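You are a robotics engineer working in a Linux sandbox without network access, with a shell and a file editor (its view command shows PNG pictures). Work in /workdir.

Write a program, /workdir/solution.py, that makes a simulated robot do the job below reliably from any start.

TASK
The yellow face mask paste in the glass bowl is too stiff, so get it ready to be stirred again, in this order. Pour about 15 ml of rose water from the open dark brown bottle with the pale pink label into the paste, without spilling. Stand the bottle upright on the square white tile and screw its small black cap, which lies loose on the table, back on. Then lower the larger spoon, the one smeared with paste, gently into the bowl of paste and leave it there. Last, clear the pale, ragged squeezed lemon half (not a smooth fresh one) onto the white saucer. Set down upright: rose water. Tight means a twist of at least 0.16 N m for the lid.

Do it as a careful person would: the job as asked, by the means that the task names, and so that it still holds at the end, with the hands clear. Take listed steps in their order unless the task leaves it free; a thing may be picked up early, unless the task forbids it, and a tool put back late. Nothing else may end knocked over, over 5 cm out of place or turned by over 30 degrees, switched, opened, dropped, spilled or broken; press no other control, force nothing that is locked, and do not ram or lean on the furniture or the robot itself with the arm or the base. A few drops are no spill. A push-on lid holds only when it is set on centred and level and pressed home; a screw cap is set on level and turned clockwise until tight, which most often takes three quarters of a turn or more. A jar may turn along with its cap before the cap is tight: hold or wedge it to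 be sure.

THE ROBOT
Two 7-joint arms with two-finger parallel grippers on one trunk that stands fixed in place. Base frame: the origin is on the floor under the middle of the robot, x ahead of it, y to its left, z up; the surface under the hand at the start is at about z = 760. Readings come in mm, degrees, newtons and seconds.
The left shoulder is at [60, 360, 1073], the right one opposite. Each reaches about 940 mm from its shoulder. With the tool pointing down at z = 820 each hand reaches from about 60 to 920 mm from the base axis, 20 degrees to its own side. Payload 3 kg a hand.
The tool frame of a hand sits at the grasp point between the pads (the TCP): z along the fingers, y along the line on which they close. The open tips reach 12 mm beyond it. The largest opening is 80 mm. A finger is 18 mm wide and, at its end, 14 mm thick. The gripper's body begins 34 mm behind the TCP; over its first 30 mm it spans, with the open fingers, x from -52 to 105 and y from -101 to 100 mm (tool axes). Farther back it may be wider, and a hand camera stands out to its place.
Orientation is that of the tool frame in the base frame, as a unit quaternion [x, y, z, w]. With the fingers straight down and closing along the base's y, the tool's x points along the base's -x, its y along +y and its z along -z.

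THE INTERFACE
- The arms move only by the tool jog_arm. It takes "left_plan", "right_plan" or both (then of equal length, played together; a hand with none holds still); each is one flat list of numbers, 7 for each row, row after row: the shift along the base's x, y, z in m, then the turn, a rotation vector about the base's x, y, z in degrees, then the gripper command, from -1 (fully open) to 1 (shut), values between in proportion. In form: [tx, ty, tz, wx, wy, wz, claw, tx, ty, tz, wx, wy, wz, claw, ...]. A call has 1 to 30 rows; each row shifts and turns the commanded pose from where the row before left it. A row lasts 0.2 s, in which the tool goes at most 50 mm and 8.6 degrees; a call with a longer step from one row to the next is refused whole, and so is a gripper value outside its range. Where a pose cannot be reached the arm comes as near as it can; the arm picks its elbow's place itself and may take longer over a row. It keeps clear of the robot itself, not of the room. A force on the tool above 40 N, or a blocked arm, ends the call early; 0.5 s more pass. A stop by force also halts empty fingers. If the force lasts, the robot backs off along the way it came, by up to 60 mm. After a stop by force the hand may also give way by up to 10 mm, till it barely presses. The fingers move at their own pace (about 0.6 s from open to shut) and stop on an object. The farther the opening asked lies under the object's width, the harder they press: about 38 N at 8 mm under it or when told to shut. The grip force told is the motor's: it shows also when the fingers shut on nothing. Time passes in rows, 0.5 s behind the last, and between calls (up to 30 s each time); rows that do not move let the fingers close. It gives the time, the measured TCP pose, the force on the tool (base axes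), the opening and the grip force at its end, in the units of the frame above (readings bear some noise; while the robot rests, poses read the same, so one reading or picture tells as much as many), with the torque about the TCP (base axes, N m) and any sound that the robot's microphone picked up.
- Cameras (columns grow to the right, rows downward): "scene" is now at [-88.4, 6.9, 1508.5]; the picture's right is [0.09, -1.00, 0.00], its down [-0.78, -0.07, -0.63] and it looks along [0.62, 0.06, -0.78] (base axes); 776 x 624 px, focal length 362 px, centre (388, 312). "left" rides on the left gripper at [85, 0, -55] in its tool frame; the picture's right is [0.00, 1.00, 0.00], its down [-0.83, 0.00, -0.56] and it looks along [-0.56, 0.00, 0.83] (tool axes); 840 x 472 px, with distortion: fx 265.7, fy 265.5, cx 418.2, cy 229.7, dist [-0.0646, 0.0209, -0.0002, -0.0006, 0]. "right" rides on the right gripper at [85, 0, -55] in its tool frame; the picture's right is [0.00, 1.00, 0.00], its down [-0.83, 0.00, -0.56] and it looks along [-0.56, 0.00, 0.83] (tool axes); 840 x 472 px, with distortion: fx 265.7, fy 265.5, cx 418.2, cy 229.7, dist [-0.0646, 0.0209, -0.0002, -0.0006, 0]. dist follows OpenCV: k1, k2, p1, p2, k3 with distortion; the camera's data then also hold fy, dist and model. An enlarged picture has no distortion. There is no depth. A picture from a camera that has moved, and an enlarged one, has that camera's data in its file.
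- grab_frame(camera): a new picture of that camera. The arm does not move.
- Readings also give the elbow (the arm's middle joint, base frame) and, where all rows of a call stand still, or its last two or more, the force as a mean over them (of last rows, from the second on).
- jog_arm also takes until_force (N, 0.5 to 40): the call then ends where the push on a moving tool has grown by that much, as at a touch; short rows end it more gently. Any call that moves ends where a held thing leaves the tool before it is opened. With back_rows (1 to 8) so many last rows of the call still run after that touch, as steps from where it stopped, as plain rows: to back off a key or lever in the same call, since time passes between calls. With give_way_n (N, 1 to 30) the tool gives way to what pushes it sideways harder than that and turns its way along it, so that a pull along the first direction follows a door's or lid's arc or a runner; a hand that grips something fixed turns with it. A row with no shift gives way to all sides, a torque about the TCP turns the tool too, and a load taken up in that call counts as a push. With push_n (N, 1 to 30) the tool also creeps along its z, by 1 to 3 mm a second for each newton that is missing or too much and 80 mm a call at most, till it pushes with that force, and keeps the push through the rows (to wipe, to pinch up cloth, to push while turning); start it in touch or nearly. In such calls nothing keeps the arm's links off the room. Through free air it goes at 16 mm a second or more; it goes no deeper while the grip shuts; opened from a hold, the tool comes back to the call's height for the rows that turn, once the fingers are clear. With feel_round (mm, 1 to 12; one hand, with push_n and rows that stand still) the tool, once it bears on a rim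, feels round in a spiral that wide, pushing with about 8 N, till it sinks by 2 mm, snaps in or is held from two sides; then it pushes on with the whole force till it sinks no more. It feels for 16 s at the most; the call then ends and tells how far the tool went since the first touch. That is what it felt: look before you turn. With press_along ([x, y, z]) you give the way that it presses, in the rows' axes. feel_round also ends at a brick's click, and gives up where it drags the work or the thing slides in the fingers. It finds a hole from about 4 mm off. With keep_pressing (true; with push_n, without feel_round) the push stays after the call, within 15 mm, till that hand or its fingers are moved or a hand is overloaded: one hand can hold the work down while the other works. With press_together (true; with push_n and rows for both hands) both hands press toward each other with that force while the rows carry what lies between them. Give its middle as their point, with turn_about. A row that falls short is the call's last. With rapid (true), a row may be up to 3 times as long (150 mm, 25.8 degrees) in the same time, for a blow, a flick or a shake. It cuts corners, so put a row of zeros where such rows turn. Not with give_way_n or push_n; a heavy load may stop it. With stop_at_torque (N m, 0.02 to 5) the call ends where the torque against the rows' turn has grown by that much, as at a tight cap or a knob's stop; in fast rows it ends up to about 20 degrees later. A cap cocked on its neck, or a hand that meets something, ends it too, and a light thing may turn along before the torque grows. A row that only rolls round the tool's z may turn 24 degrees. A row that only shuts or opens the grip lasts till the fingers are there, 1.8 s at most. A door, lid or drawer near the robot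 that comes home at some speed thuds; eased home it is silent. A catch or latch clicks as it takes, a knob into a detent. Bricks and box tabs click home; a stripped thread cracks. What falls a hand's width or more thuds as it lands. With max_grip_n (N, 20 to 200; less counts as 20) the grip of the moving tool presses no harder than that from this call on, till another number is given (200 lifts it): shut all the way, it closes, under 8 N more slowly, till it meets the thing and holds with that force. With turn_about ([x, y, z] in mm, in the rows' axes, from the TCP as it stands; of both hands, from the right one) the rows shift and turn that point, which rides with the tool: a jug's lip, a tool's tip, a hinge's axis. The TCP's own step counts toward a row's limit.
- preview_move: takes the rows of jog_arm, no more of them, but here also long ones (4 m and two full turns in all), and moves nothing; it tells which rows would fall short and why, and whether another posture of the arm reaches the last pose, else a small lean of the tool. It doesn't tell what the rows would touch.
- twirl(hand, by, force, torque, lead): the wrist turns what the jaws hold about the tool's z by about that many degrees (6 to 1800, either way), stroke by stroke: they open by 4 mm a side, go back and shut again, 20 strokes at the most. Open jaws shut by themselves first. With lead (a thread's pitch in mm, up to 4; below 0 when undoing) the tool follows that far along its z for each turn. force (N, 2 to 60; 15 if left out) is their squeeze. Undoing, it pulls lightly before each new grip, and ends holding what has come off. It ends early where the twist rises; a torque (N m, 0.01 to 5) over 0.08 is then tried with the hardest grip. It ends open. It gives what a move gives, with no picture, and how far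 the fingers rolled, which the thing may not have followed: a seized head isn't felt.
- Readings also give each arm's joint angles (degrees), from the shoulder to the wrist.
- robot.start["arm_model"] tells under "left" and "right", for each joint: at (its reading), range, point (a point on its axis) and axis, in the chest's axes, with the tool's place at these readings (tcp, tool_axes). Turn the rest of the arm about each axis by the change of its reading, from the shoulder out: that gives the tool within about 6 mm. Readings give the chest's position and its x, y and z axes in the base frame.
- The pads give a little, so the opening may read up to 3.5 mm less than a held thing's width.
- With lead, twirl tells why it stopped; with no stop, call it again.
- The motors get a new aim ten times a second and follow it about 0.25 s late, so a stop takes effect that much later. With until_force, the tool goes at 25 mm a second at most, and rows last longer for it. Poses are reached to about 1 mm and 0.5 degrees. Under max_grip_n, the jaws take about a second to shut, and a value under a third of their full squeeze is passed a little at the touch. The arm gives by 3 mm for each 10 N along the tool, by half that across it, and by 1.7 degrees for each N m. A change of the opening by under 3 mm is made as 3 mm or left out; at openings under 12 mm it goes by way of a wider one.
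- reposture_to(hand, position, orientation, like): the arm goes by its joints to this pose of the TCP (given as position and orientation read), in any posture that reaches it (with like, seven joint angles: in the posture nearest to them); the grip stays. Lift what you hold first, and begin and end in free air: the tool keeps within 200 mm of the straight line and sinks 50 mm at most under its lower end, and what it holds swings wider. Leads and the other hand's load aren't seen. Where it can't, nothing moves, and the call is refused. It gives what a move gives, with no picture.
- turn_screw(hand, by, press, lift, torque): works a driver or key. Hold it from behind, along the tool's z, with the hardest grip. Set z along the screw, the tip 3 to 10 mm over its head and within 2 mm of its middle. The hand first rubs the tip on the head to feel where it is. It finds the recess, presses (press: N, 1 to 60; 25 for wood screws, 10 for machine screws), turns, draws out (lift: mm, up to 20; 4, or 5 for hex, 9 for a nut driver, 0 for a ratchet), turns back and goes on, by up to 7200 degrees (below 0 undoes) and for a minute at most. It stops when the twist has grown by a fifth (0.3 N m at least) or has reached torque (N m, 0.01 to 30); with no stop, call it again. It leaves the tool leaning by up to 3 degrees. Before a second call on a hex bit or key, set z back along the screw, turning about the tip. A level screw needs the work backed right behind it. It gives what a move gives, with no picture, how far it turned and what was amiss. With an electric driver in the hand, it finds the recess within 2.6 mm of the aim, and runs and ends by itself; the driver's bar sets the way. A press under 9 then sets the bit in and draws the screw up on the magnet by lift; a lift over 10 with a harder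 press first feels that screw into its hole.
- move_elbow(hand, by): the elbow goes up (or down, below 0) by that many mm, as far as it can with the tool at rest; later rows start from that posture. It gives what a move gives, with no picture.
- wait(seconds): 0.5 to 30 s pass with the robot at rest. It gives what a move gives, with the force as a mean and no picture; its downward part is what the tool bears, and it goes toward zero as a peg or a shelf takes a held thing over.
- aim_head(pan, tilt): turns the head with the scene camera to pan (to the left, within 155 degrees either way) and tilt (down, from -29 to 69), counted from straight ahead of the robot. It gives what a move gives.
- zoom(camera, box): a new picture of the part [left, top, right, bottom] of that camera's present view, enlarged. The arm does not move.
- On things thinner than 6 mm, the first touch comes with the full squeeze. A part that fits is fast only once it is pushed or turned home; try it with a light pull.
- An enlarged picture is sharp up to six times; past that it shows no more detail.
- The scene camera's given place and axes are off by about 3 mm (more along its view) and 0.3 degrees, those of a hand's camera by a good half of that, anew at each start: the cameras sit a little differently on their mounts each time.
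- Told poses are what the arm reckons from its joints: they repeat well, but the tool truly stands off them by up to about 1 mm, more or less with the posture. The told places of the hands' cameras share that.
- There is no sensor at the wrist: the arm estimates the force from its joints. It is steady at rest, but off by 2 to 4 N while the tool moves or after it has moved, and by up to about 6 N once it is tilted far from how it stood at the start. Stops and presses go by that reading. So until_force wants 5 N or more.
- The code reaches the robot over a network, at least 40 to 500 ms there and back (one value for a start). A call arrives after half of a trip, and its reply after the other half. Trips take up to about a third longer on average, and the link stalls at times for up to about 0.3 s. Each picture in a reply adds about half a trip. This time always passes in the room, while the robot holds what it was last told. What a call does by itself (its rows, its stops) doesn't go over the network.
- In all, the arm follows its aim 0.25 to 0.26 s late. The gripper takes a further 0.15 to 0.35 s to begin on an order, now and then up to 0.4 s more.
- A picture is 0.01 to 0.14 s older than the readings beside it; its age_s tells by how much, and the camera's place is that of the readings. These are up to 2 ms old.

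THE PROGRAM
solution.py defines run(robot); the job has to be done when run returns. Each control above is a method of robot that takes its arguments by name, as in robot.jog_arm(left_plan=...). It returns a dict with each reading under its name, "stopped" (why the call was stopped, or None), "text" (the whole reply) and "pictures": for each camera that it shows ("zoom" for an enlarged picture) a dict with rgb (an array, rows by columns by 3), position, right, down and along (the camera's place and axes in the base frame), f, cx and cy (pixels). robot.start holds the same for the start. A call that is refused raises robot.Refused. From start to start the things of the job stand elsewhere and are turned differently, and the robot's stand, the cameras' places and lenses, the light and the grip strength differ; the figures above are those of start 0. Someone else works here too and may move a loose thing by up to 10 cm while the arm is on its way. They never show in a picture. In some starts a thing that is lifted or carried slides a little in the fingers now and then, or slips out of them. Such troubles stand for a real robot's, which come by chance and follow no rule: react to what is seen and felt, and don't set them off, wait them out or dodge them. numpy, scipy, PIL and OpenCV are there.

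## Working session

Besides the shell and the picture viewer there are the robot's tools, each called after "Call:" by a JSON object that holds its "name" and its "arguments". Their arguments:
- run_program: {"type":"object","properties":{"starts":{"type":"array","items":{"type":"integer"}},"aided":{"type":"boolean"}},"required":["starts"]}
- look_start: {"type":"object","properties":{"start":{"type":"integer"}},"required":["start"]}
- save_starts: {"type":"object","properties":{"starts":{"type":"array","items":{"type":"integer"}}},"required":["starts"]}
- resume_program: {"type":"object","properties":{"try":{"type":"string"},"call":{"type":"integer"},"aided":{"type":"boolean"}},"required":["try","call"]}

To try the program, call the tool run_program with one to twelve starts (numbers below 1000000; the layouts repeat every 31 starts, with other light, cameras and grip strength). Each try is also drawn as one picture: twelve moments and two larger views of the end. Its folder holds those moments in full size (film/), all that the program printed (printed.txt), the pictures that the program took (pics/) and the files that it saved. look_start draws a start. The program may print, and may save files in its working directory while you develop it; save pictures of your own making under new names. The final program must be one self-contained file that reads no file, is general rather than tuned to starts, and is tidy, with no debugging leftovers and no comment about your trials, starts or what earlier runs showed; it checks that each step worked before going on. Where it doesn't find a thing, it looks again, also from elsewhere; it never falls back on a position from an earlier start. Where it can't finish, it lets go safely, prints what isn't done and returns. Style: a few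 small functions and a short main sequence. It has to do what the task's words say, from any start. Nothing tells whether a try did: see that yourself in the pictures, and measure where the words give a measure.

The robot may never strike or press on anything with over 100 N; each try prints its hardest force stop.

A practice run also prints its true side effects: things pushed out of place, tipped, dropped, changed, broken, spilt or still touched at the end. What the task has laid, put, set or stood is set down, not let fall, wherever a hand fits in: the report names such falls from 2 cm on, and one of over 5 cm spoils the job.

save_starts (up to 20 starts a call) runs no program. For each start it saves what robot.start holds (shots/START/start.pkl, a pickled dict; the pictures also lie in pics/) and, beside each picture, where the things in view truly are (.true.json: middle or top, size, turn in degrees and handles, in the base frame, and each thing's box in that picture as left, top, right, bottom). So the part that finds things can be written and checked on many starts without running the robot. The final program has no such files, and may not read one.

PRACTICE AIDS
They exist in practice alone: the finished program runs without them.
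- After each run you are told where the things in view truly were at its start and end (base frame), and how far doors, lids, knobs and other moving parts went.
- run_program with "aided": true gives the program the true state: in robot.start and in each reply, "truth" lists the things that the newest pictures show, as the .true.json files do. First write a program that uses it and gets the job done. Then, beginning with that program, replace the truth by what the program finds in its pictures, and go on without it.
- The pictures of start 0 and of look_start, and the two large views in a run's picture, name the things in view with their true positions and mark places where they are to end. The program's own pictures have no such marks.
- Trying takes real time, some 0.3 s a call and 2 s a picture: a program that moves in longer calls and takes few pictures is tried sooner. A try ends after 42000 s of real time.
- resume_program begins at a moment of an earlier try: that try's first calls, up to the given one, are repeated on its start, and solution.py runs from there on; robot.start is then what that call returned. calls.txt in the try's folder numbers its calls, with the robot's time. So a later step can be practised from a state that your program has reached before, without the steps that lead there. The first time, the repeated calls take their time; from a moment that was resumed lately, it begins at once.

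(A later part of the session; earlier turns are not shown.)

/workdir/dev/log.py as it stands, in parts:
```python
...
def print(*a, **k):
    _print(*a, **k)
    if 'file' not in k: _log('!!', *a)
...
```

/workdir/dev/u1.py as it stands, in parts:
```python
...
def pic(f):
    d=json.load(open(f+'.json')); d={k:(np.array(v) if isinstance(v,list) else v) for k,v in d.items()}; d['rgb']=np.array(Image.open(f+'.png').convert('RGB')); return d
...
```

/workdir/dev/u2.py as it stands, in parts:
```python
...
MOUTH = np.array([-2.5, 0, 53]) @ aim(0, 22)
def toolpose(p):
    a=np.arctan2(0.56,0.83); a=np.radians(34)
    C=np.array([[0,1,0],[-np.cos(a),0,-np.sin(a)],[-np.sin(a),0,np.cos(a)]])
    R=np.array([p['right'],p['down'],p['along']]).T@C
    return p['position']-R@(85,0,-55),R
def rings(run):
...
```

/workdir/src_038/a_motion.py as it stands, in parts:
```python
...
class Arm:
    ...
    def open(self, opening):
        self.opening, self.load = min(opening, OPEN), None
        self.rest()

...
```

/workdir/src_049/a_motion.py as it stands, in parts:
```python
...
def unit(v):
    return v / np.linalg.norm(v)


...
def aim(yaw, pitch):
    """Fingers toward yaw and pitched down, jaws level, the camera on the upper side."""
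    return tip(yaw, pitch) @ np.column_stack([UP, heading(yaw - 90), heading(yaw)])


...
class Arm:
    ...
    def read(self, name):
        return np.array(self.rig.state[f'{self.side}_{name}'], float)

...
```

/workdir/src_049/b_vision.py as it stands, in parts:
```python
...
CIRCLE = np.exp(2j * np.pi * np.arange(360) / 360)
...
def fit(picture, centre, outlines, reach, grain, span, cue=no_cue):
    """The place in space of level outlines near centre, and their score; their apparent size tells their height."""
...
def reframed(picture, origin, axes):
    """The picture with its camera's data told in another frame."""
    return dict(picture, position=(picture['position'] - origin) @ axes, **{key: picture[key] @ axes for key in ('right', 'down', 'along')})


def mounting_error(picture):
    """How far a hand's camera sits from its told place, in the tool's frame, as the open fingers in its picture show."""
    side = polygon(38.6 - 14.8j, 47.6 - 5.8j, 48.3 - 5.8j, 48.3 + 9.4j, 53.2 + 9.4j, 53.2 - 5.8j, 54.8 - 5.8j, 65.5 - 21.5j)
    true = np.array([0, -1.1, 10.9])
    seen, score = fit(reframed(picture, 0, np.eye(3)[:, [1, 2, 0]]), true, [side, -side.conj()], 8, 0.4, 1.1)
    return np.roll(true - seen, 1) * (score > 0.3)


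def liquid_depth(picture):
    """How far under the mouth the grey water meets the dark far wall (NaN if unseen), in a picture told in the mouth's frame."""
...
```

View /workdir/m1.png

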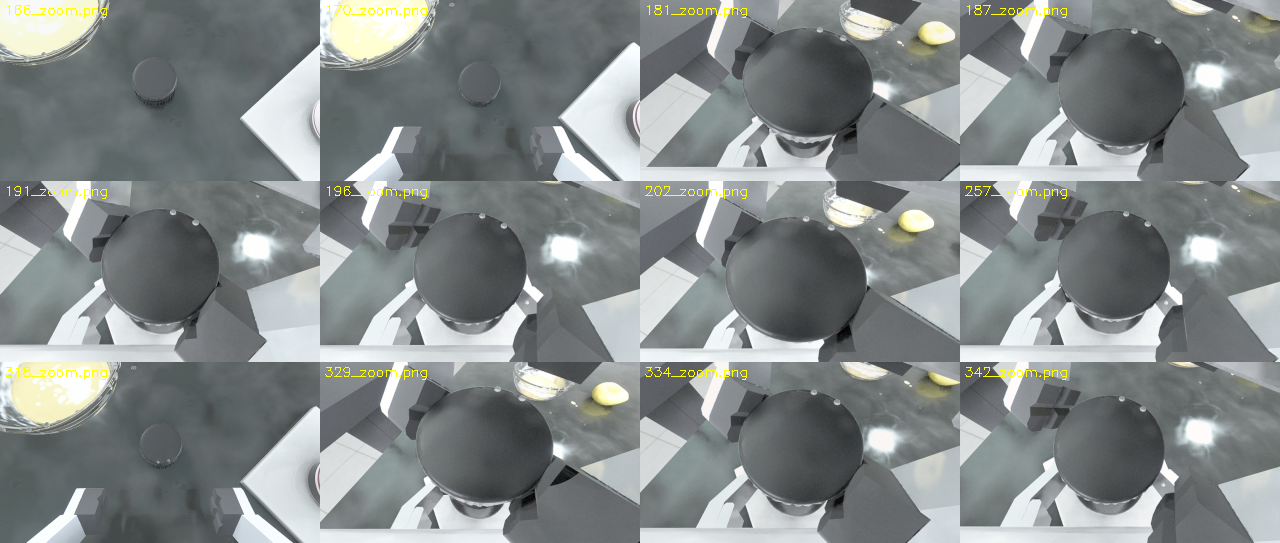

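View /workdir/m2.png

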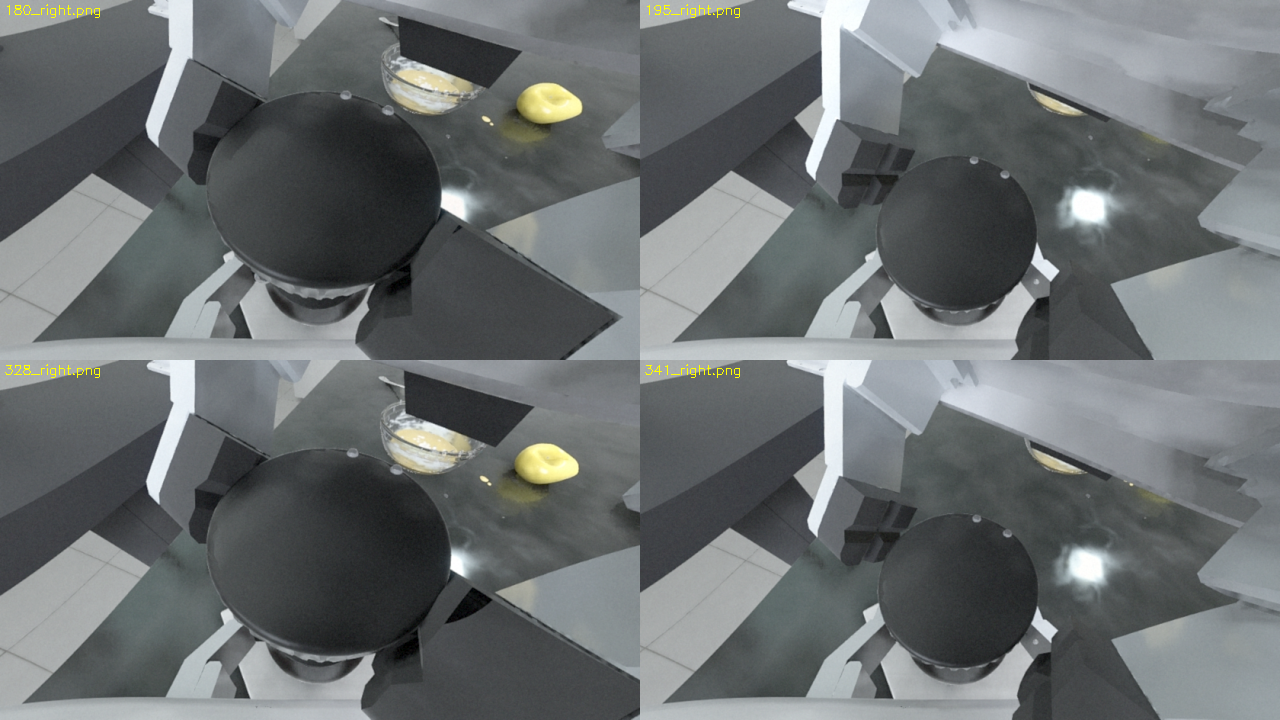

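```bash
cd /workdir && cat > dev/u13.py <<'E'
exec(open('dev/u2.py').read().split("if __name__=='__main__':\n  D")[0])
for run in sorted(sum((glob.glob('runs/%s*'%a) for a in sys.argv[1:]),[])):
    R_=list(rings(run)); f0=R_[1][1]['f']; print(run)
    for i,(f,p,g,pos,R) in enumerate(R_):
        if abs(p['f']/f0-1)>0.02: continue
        n=R_[i+1] if i+1<len(R_) else None
        isd=n and n[1]['f']>1.7*f0 and np.linalg.norm(n[3]-pos)<1
        c,s=fit(p,g,np.outer((11.5,13.55),CIRCLE),10,0.15,1.25,rim_cue)
        h=unit(R[:,2]*(1,1,0)); off=c-g
        print(' ',f[-8:-5],'z%.0f'%g[2],'off fwd %.1f side %.1f up %.1f'%(off@h,off@R[:,1],off[2]),'s%.2f'%s,'depth %.1f'%liquid_depth(reframed(n[1] if isd else p,c,np.eye(3))),'*' if isd else '',flush=True)
E
timeout 500 python dev/u13.py 049_start1063 045_start1057; grep -n "def liquid_depth" -A32 src/b_vision.py
```

```text
runs/045_start1057
  038 z863 off fwd -1.2 side 0.6 up 1.2 s0.76 depth 47.0 
  043 z864 off fwd -0.3 side -0.0 up 0.2 s0.79 depth 46.9 *
  049 z878 off fwd -0.2 side 0.3 up 0.0 s0.80 depth 46.3 
  053 z892 off fwd -0.2 side 0.3 up 0.0 s0.80 depth 46.3 
  056 z905 off fwd -0.2 side 0.3 up 0.0 s0.83 depth 46.4 
  061 z905 off fwd -0.2 side 0.3 up 0.0 s0.83 depth 46.3 *
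  106 z863 off fwd -0.9 side 0.1 up 0.8 s0.77 depth 46.9 
  111 z863 off fwd -0.6 side 0.5 up 0.8 s0.77 depth 46.9 *
  117 z878 off fwd -0.5 side 0.3 up 0.6 s0.77 depth 46.7 
  121 z892 off fwd -0.5 side 0.3 up 0.7 s0.81 depth 46.8 
  124 z906 off fwd -0.5 side 0.3 up 0.6 s0.81 depth 46.9 
  128 z906 off fwd -0.4 side 0.3 up 0.7 s0.82 depth 46.7 *
  170 z863 off fwd -1.6 side 0.3 up 0.7 s0.76 depth 46.9 
  174 z863 off fwd -0.0 side -0.6 up 0.7 s0.75 depth 46.8 *
  180 z878 off fwd 0.0 side 0.3 up 0.6 s0.78 depth 46.7 
  183 z891 off fwd 0.0 side 0.3 up 0.6 s0.81 depth 46.9 
  186 z905 off fwd 0.0 side 0.3 up 0.6 s0.80 depth 46.8 
  190 z905 off fwd 0.1 side 0.3 up 0.6 s0.81 depth 46.8 *
  207 z963 off fwd 1.4 side 0.4 up 0.3 s0.74 depth 59.7 *
  209 z963 off fwd 1.4 side 0.4 up 0.3 s0.74 depth 59.7 
  252 z863 off fwd 0.2 side 0.2 up 1.2 s0.55 depth 58.2 
  257 z864 off fwd 0.2 side 0.2 up 0.3 s0.58 depth 58.5 *
  262 z878 off fwd 0.2 side 0.6 up 0.3 s0.64 depth 58.3 
  265 z892 off fwd 0.2 side 0.6 up 0.3 s0.65 depth 58.4 
  268 z906 off fwd 0.2 side 0.6 up 0.3 s0.66 depth 58.4 
  272 z906 off fwd 0.2 side 0.6 up 0.3 s0.65 depth 58.5 *
  274 z906 off fwd 0.2 side 0.6 up 0.3 s0.66 depth 58.3 
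  283 z871 off fwd 0.5 side 0.2 up 0.2 s0.67 depth 58.3 
  315 z871 off fwd -1.4 side 0.3 up -0.3 s0.66 depth 57.6 
  319 z870 off fwd 0.4 side -0.0 up 1.3 s0.72 depth 58.6 
runs/049_start1063
  034 z864 off fwd -2.7 side -0.6 up 0.3 s0.83 depth 51.2 
  039 z863 off fwd -0.6 side 0.6 up 1.3 s0.83 depth 51.4 *
  044 z877 off fwd -0.1 side 0.2 up 1.3 s0.91 depth 51.5 
  048 z891 off fwd -0.1 side 0.2 up 1.2 s0.92 depth 51.6 
  051 z905 off fwd -0.1 side 0.2 up 1.2 s0.92 depth 51.5 
  055 z905 off fwd -0.1 side 0.2 up 1.2 s0.91 depth 51.6 *
  074 z963 off fwd -0.1 side 0.1 up 1.1 s0.74 depth 60.8 *
  076 z963 off fwd -0.1 side 0.1 up 1.1 s0.75 depth 60.8 
  093 z964 off fwd 7.0 side -0.2 up -0.6 s0.49 depth 84.0 *
  095 z964 off fwd 7.0 side -0.2 up -0.6 s0.49 depth 83.8 
  139 z863 off fwd -2.2 side 0.5 up 0.6 s0.59 depth 69.7 
  144 z864 off fwd -0.2 side -0.2 up 0.7 s0.58 depth 69.8 *
  149 z877 off fwd -0.2 side -0.0 up 0.6 s0.65 depth 69.7 
  152 z891 off fwd -0.2 side -0.0 up 0.6 s0.64 depth 69.6 
  155 z905 off fwd -0.2 side -0.0 up 0.5 s0.60 depth 69.8 
  159 z905 off fwd -0.2 side -0.0 up 0.5 s0.61 depth 69.6 *
  161 z905 off fwd -0.2 side -0.0 up 0.6 s0.61 depth 69.6 
  171 z871 off fwd 0.9 side -0.0 up 0.4 s0.57 depth 69.7 
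  201 z870 off fwd -0.6 side -1.3 up 1.1 s0.65 depth 69.4 
  206 z871 off fwd -0.6 side 0.2 up 0.1 s0.67 depth 69.3 
281:def liquid_depth(picture):
282-    """How far under the mouth the grey water meets the dark far wall (NaN if unseen), in a picture told in the mouth's frame."""
283-    depths = np.arange(30, 100, 0.1)
284-    rays = np.array([heading(bearing(-picture['position']) + a) for a in range(-40, 41)])
285-    wall = ndimage.gaussian_filter(colours(picture, 19.25 * rays[:, None] - depths[:, None] * UP, 0.1).mean(2), 2)
286-    water = np.median(wall[:, -40:])
287-    edges = [depths[dry][-1] for dry in wall < 0.65 * water if dry.any()]
288-    return np.median(edges) if len(edges) > 30 and water > 30 else np.nan
289-
290-
291-def obstacles(pictures, known):
292-    """Posts for the other things on the table: columns that look unlike stone in every picture."""
293-    views = [Map(picture, MIDDLE, 900, 10) for picture in pictures]
294-    spots = views[0].spots
295-    inner = np.abs(spots - complex(*MIDDLE[:2])) < 250
296-
297-    def plain(view, z):
298-        tint = view.layer(z) / stone(view.layer(0)[inner])
299-        return (tint.min(2) > 0) & (tint.max(2) < 1.5)
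300-
301-    labels, _ = ndimage.label(ndimage.binary_opening(plain(views[0], 0), np.ones((7, 7))))
302-    top = np.uint8(labels == np.bincount(labels[inner & (labels > 0)], minlength=1).argmax())
303-    corners = cv2.boxPoints(cv2.minAreaRect(cv2.findNonZero(top))).astype(np.int32)
304-    solid = ndimage.binary_erosion(cv2.fillConvexPoly(top, corners, 1), iterations=3)
305-    for x, y, radius, _ in known:
306-        solid &= np.abs(spots - complex(x, y)) > radius + 25
307-    heights = np.zeros(spots.shape)
308-    for z in range(30, 110, 10):
309-        solid &= ~ndimage.binary_erosion(np.any([plain(view, z) for view in views], 0))
310-        heights[solid] = z + 5
311-    heights = ndimage.maximum_filter(ndimage.grey_opening(heights, 3), 2)[::2, ::2]
312-    return [(spot.real, spot.imag, 10, TABLE + z) for spot, z in zip(spots[::2, ::2].flat, heights.flat) if z]
```

```bash
cd /workdir && grep -n "^def fit" -A28 src/b_vision.py; grep -n "^def rim_cue" -A8 src/b_vision.py; grep -n "^def reframed" -A6 src/b_vision.py; grep -n "^def search" -A30 src/b_vision.py; ls runs/049_start1063/pics/0[5-9]*_right.png; P=runs/049_start1063/pics; python dev/mont.py m1.png 3 420 0.7 $(ls $P/0[5-9]*_right.png | tail -9)
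```

```text
253:def fit(picture, centre, outlines, reach, grain, span, cue=no_cue):
254-    """The place in space of level outlines near centre, and their score; their apparent size tells their height."""
255-    view = Map(picture, centre, reach + span * np.abs(outlines).max() + 10 * grain, grain)
256-    edges, near, finds = view.edges(0), np.abs(view.spots - complex(*centre[:2])) < reach, []
257-    for scale in np.geomspace(1 / span, span, 41):
258-        score = near * cue(view, scale) * view.match(edges, scale * np.array(outlines))
259-        weight = np.maximum(score - 0.9 * score.max(), 0) + 1e-12
260-        finds.append((score.max(), scale, (view.spots * weight).sum() / weight.sum()))
261-    score, scale, spot = np.array(finds).T
262-    weight = np.maximum(score.real - 0.85 * score.real.max(), 1e-12) * (np.abs(np.arange(41) - score.real.argmax()) <= 3)
263-    spot, scale = np.average(spot, weights=weight), np.average(scale.real, weights=weight)
264-    seen = np.array([spot.real, spot.imag, centre[2]])
265-    return picture['position'] + (seen - picture['position']) / scale, score.real.max()
266-
267-
268-def reframed(picture, origin, axes):
269-    """The picture with its camera's data told in another frame."""
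270-    return dict(picture, position=(picture['position'] - origin) @ axes, **{key: picture[key] @ axes for key in ('right', 'down', 'along')})
271-
272-
273-def mounting_error(picture):
274-    """How far a hand's camera sits from its told place, in the tool's frame, as the open fingers in its picture show."""
275-    side = polygon(38.6 - 14.8j, 47.6 - 5.8j, 48.3 - 5.8j, 48.3 + 9.4j, 53.2 + 9.4j, 53.2 - 5.8j, 54.8 - 5.8j, 65.5 - 21.5j)
276-    true = np.array([0, -1.1, 10.9])
277-    seen, score = fit(reframed(picture, 0, np.eye(3)[:, [1, 2, 0]]), true, [side, -side.conj()], 8, 0.4, 1.1)
278-    return np.roll(true - seen, 1) * (score > 0.3)
279-
280-
281-def liquid_depth(picture):
119:def rim_cue(view, scale):
120-    """Brown glass on the ring of the bottle's mouth and less of it just outside, with a slight preference for the expected size."""
121-    red, green, _ = np.moveaxis(cv2.GaussianBlur(view.layer(0), (0, 0), 2), -1, 0)
122-    glass = ramp((red - green) / (red + green + 10), 0.02, 0.08)
123-    contrast = view.share(glass, 13.3 * scale, 11.7 * scale) - view.share(glass, 17 * scale, 14.5 * scale)
124-    return (1 + contrast) / 1.5 * max(1 - abs(scale - 1), 0.92)
125-
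126-
127-def dim_cue(view):
268:def reframed(picture, origin, axes):
269-    """The picture with its camera's data told in another frame."""
270-    return dict(picture, position=(picture['position'] - origin) @ axes, **{key: picture[key] @ axes for key in ('right', 'down', 'along')})
271-
272-
273-def mounting_error(picture):
274-    """How far a hand's camera sits from its told place, in the tool's frame, as the open fingers in its picture show."""
200:def search(picture, kind, centre, reach, grain, yaws, taken=(), outlines=None):
201-    """The best place and turn for a kind of thing within reach of centre, outside the taken posts.
202-
203-    If given, outlines tells the thing's outlines for each yaw.
204-    """
205-    view = Map(picture, centre, reach + kind.extent + 25, grain)
206-    cue = kind.cue(view) * (np.abs(view.spots - complex(*centre[:2])) <= reach)
207-    for x, y, radius, _ in taken:
208-        cue *= np.abs(view.spots - complex(x, y)) > radius
209-    edges, best = view.edges(kind.level), Sight(centre, 0, -1)
210-    for yaw in yaws:
211-        score = cue * np.min([view.match(edges, outline) for outline in (outlines or kind.outlines)(yaw)], 0, initial=1)
212-        if score.max() > best.score:
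213-            peak = view.spots.flat[score.argmax()]
214-            weight = np.maximum(score - 0.85 * score.max() + 1e-9, 0) * (np.abs(view.spots - peak) < 4 * grain)
215-            spot = (view.spots * weight).sum() / weight.sum()
216-            best = Sight(np.array([spot.real, spot.imag, centre[2]]), yaw, float(score.max()))
217-    return best
218-
219-
220-def detect(picture, kind, centre, reach, taken=()):
221-    """Searches coarsely, then finely round the best find."""
222-    rough = search(picture, kind, centre, reach, kind.grain, np.arange(0, kind.symmetry + 1, 4), taken)
223-    yaws = rough.yaw + np.arange(-3, 4) if kind.symmetry else [0]
224-    return search(picture, kind, rough.place, 4 * kind.grain, kind.grain / 2, yaws, taken)
225-
226-
227-def cap_face(picture, place, yaw):
228-    """The rim of the cap's end that faces the camera, and that end's normal. The cap lies along yaw, or stands if that is None."""
229-    middle, axis = (place + 10 * UP, UP) if yaw is None else (place + 16.5 * UP, heading(yaw))
230-    eye = picture['position'] - middle
runs/049_start1063/pics/050_right.png
runs/049_start1063/pics/054_right.png
runs/049_start1063/pics/060_right.png
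runs/049_start1063/pics/063_right.png
runs/049_start1063/pics/073_right.png
runs/049_start1063/pics/080_right.png
runs/049_start1063/pics/083_right.png
runs/049_start1063/pics/092_right.png
```

View /workdir/m1.png

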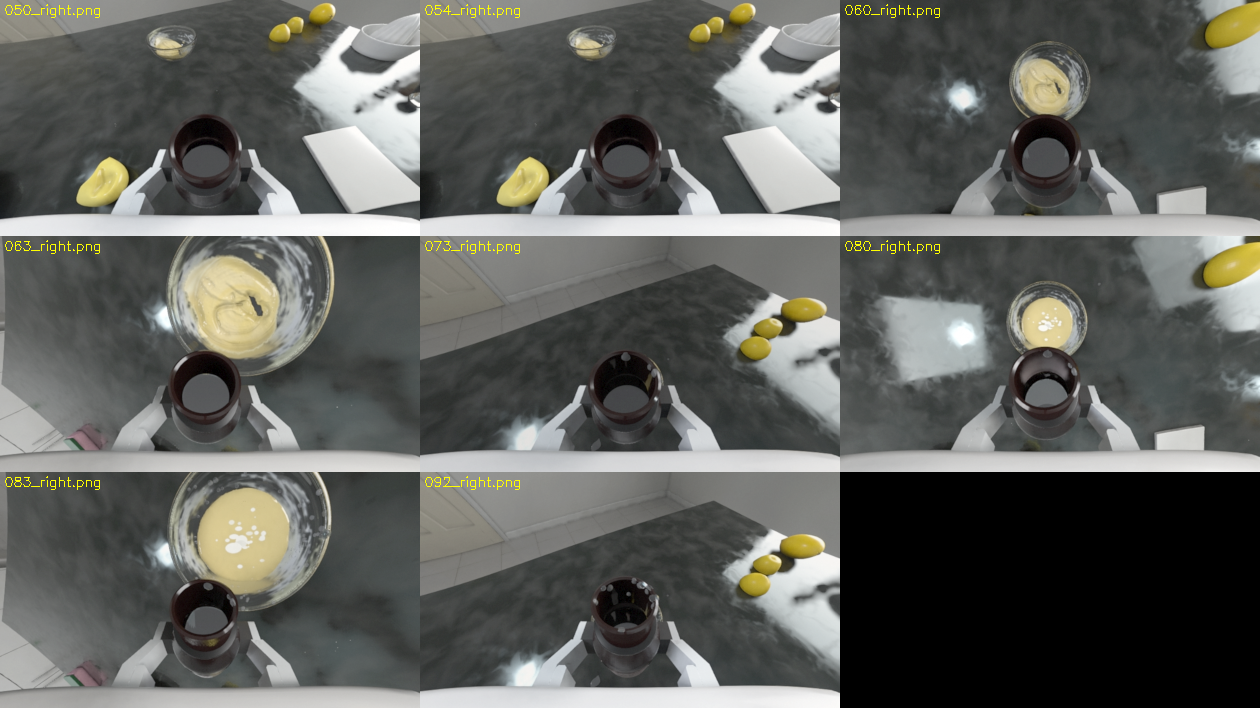

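```bash
cd /workdir && cat dev/u1.py | head -12; cat > dev/u14.py <<'E'
exec(open('dev/u2.py').read().split("if __name__=='__main__':\n  D")[0])
cv2.setNumThreads(1)
for run in sorted(sum((glob.glob('runs/%s*'%a) for a in sys.argv[1:]),[])):
    s=pic(run+'/pics/000_right'); e=mounting_error(reframed(s,*toolpose(s))); o=[]; ref=None; up=None
    for f in sorted(glob.glob(run+'/pics/*_right.png')):
        p=pic(f[:-4]); pos,R=toolpose(p); p['position']=p['position']+R@e
        A=R@aim(0,22).T; tilt=np.degrees(np.arccos(min(A[2,2],1))); z=(pos+R@MOUTH)[2]
        find=lambda p,pos,A: fit(reframed(p,pos,A),aim(0,22)@MOUTH,np.outer((11.5,13.55),CIRCLE),10,0.15,1.25,rim_cue)
        if tilt<2 and (900<z<910 or 955<z<970): up=(p,pos,A); ref=None
        elif tilt<2 and 867<z<873: break
        elif up and (abs(tilt-45)<1.5 or abs(tilt-58)<1.5):
            if ref is None: ref=find(*up)[0]; o.append('|')
            c,sc=find(p,pos,A); d=c-ref; o.append('%.1f,%.1f,%.1f/%.2f'%(*d,sc))
        elif tilt>2: up=None
    print(run[14:],*o,flush=True)
E
export OMP_NUM_THREADS=1 OPENBLAS_NUM_THREADS=1; (timeout 560 python dev/u14.py 049 040 > /tmp/a.txt 2>&1 & timeout 560 python dev/u14.py 045 039 > /tmp/b.txt 2>&1; wait); cat /tmp/a.txt /tmp/b.txt
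```

```text
import json,glob,sys
from PIL import Image
for f in ('a_motion','b_vision'): exec(open(f'/workdir/src/{f}.py').read())
def pic(f):
    d=json.load(open(f+'.json')); d={k:(np.array(v) if isinstance(v,list) else v) for k,v in d.items()}; d['rgb']=np.array(Image.open(f+'.png').convert('RGB')); return d
if __name__=='__main__':
  R='runs/038_start1003/pics/'
  ims=[]
  for n in ('110','137','140','144','148','183','186','189','193'):
    p=pic(R+n+'_zoom'); g=np.array([346,-119,870.])
    c,s=fit(p,g,np.outer((11.5,13.55),CIRCLE),10,0.15,1.25,rim_cue)
    print(n,p['position'],np.round(c,1),round(s,2),p['rgb'].shape)
1022 | 0.1,-0.0,0.4/0.96 0.0,-0.0,0.3/0.89 | 0.1,0.0,0.1/0.81 0.0,0.1,-0.0/0.72 | 0.1,-0.0,0.3/0.63
1023 | 1.1,-0.2,0.4/0.96 1.1,-0.2,0.2/0.86 | 0.0,-0.0,0.3/0.80 -0.0,0.0,0.2/0.72 | -0.0,0.0,0.4/0.82
1024 | -0.1,-0.0,0.3/0.87 -0.0,-0.0,0.0/0.95 | -0.0,0.0,0.0/0.68 -0.0,0.1,-0.2/0.76 | -0.0,0.0,0.2/0.68
1025 | 1.8,0.2,0.1/0.77 4.3,0.3,-0.3/0.90 | -0.0,0.1,0.2/0.89
1026 | 0.0,0.0,0.0/1.04 -0.0,0.0,0.0/0.95 | 0.0,0.0,0.2/0.93 -0.0,0.0,0.2/0.84 | 0.9,0.0,0.0/1.00
1027 | -0.0,0.0,0.2/0.85 -0.1,0.0,0.3/0.91 | -0.0,-0.0,0.0/0.77 -0.1,-0.0,0.1/0.78 | -0.0,0.0,-0.0/0.63
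1028 | 0.7,-0.1,0.4/0.80 0.7,-0.1,0.2/0.87 | -0.1,0.0,0.5/0.76 -0.0,0.1,0.2/0.85 | -0.0,0.1,0.4/0.91
1029 | 1.9,0.1,-0.0/1.00 1.8,0.1,-0.1/1.01 | 0.0,-0.0,0.2/0.87 0.0,-0.0,-0.0/0.90 | -0.0,-0.0,0.2/0.77
1030 | 0.6,-0.1,0.1/0.91 0.5,-0.0,-0.0/1.00 | 0.0,-0.0,-0.1/0.79 0.0,0.1,-0.2/0.96 | 0.1,0.0,0.0/0.73
1032 | 0.7,-0.1,0.4/0.97 0.7,-0.1,0.2/0.98 | -0.0,0.0,0.4/0.75 0.0,0.0,0.2/0.90 | -0.0,0.0,0.2/0.73
1034 | 0.0,-0.0,0.1/1.13 -0.0,-0.1,0.1/1.10 | 0.0,0.0,0.2/1.04 -0.0,0.0,0.1/1.00 | -0.0,-0.0,0.2/0.94
1049
1062 | -0.1,0.1,0.3/0.84 -0.1,0.1,0.1/0.94 | -0.0,0.0,0.2/0.72 -0.0,0.1,0.1/0.84 | -0.1,0.0,0.3/0.58 -0.0,0.1,-0.1/0.65 | -0.0,0.1,-0.1/0.73
1063 | -0.0,0.1,0.2/0.93 -0.0,0.1,0.0/1.01 | 1.7,0.1,0.3/0.79 4.9,0.4,-0.9/0.78 | 1.0,-0.3,0.0/0.67
1064 | 0.0,-0.0,0.2/0.92 -0.0,-0.0,0.1/1.01 | -0.0,0.0,0.0/0.77
1065 | -0.0,-0.1,0.4/1.11 -0.0,-0.1,0.3/1.10 | -0.0,-0.1,0.3/0.88 0.0,-0.1,0.1/0.93 | -0.1,0.0,0.5/0.67
1066 | 0.0,0.0,0.2/0.95 -0.0,0.0,0.1/0.84 | 0.1,0.0,0.2/0.85 0.0,0.1,0.1/0.76 | 0.1,0.0,0.2/0.78 0.0,0.1,0.0/0.70 | 0.1,0.0,0.2/0.84
1067 | 0.0,-0.0,0.3/0.85 0.1,-0.0,0.3/0.79 | 0.0,-0.0,0.0/0.70 0.0,-0.0,0.1/0.67 | 0.0,-0.0,0.1/0.73 0.0,-0.0,0.1/0.69 | 0.0,-0.0,0.1/0.68
1068 | 0.0,0.0,0.2/0.94 0.0,0.0,0.1/0.94 | -0.0,-0.0,0.3/0.82 -0.0,-0.0,0.3/0.82 | -0.0,0.0,0.2/0.91
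1069 | -0.1,0.0,0.0/0.96 -0.1,0.1,0.0/1.01 | -0.0,0.1,-0.1/0.73 -0.0,0.1,-0.3/0.69 | -0.0,0.1,-0.2/0.85 -0.0,0.1,-0.1/0.88 | 0.0,0.0,-0.1/0.82
1070 | 0.1,0.0,0.0/0.99 0.1,0.0,0.1/1.04 | 0.1,0.1,0.1/1.00 0.0,0.1,0.2/0.96 | 0.1,0.1,0.4/0.78
1071 | 0.0,0.0,0.0/0.99 0.0,0.0,0.0/0.96 | 0.0,0.1,0.2/0.74 0.0,0.0,0.2/0.75 | 0.0,0.0,0.2/0.91
1072 | -0.0,-0.0,0.2/0.97 -0.0,-0.0,0.2/0.93 | -0.0,-0.1,0.3/0.86 0.0,-0.1,0.1/0.78 | -0.0,0.0,0.3/0.75
1088 | 2.0,0.4,0.0/0.85 1.9,0.4,0.0/0.78 | 0.0,-0.0,0.0/0.71 -0.0,-0.0,0.1/0.67 | 0.1,0.0,0.1/0.65 0.0,0.0,0.0/0.60 | 0.2,0.0,0.2/0.74
1008 | 1.8,-0.0,0.0/0.93 1.8,0.0,0.1/0.99 | 0.0,0.1,0.1/0.91 -0.0,0.1,0.2/0.87 | 0.9,0.0,0.2/0.90 1.4,-0.1,0.2/0.89 | -0.0,0.0,0.2/0.85
1009 | -0.0,0.0,0.4/0.84 0.0,0.0,0.1/0.96 | -0.0,0.0,-0.0/0.88 -0.1,0.1,-0.1/0.80 | 0.0,0.0,0.0/0.68
1010 | -0.0,-0.0,0.0/1.02 -0.0,-0.0,-0.0/1.00 | 0.0,-0.0,0.2/0.84 -0.0,-0.0,0.2/0.85 | -0.0,0.0,0.2/0.78
1011 | -0.0,0.0,0.1/0.88 -0.0,-0.0,0.1/0.89 | -0.0,0.0,0.2/0.68 -0.0,-0.0,0.1/0.68 | -0.1,-0.0,0.3/0.60
1012 | -0.0,0.0,0.1/1.04 -0.0,0.0,-0.0/0.97 | -0.0,0.0,0.0/0.95 -0.0,0.0,-0.0/0.93 | 0.0,0.0,0.0/0.97
1013 | 1.0,0.1,0.1/0.99 1.0,0.0,0.0/0.98 | 0.0,0.0,0.3/0.76 0.0,-0.0,0.1/0.71 | 0.0,0.0,0.2/0.91
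1014 | -0.0,0.1,0.2/0.87 -0.1,0.2,0.2/0.87 | -0.0,0.1,0.1/0.70 -0.1,0.1,0.0/0.73 | 1.3,0.0,0.3/0.62
1016 | -0.0,-0.0,0.2/1.03 -0.1,-0.0,0.3/1.01 | 0.0,0.0,-0.0/0.73 0.0,0.1,-0.0/0.78 | 0.0,0.1,-0.1/0.80
1017 | -0.1,0.0,0.3/0.95 -0.1,0.1,0.2/0.93 | -0.0,0.0,0.1/0.65 -0.0,0.1,-0.1/0.75 | -0.0,0.1,0.2/0.67 -0.0,0.1,-0.0/0.64 | -0.0,0.2,0.2/0.74
1018 | 0.0,0.0,0.2/0.98 0.1,0.0,0.2/0.92 | 0.0,0.1,0.4/0.79 0.1,0.1,0.4/0.80 | 0.1,0.0,0.1/0.79 0.1,0.0,0.1/0.74 | 0.1,0.0,0.3/0.72 0.0,0.0,0.4/0.62 | 0.0,0.1,0.2/0.68
1019 | 0.1,-0.0,0.1/0.95 -0.0,-0.0,0.2/0.94 | 0.0,-0.0,0.1/0.85 0.0,0.0,0.1/0.84 | 1.5,-0.1,-0.0/0.83
1021 | -0.0,0.0,0.1/0.95 -0.0,-0.0,0.0/0.93 | -0.0,0.1,-0.0/0.79 -0.0,0.0,-0.1/0.77 | 0.0,0.0,0.0/0.76
1050 | 1.2,0.1,0.0/0.98 1.2,0.1,-0.0/0.95 | 0.1,-0.0,0.1/0.92 0.0,-0.0,0.1/0.91 | 0.0,0.0,0.1/0.83
1051 | -0.0,-0.0,0.1/0.93 -0.0,-0.0,0.1/0.87 | 0.0,0.0,-0.0/0.66 0.0,0.1,0.0/0.60 | 0.0,0.1,-0.2/0.62
1052 | 0.0,0.1,0.1/1.02 -0.0,0.0,0.0/1.02 | 0.0,0.0,0.1/0.91 0.0,0.0,0.1/0.92 | 0.0,0.0,0.1/0.80 0.0,0.0,0.1/0.88 | -0.1,0.0,0.3/0.73
1053 | 0.1,-0.0,0.2/0.97 0.0,-0.0,0.2/0.90 | 0.1,-0.0,0.2/0.89 0.1,-0.0,0.2/0.78 | 0.0,-0.0,0.1/0.66
1054 | 0.1,0.0,0.2/1.04 0.1,0.1,0.1/0.92 | 0.1,0.0,0.0/0.91 0.1,0.0,0.1/0.82 | 0.1,0.0,0.2/0.81
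1055 | 0.1,-0.0,-0.1/1.03 0.0,0.0,-0.1/1.03 | 0.0,0.0,0.1/0.96 0.0,0.0,0.2/0.93 | 0.0,0.0,0.2/0.94
1056 | -0.1,-0.0,0.2/0.96 -0.1,-0.0,0.2/0.93 | -0.0,0.0,0.0/0.71 -0.0,0.0,0.0/0.73 | 0.1,0.0,0.0/0.60
1057 | -0.0,-0.0,0.2/0.99 -0.0,-0.1,0.1/0.96 | 0.1,-0.0,-0.0/0.78
1058 | -0.0,-0.0,0.1/0.82 0.0,-0.0,0.0/0.87 | 0.1,0.0,0.1/0.64 0.1,0.0,0.1/0.67 | 0.1,0.1,0.1/0.75
1059 | 0.1,0.0,0.4/0.75 0.2,0.0,0.2/0.88 | -0.1,0.1,0.2/0.59 -0.1,0.1,-0.1/0.67 | -0.0,0.1,-0.1/0.80
1060 | -0.0,-0.0,0.2/1.00 -0.0,-0.0,0.2/1.01 | 0.0,-0.1,0.0/0.87 0.0,-0.1,-0.0/0.90 | 0.1,-0.0,0.1/0.82
1061 | -0.0,-0.1,0.1/0.95 -0.0,-0.1,-0.0/0.95 | -0.0,-0.0,0.1/0.77 -0.0,0.0,0.1/0.93 | 0.0,-0.0,0.1/0.80
```

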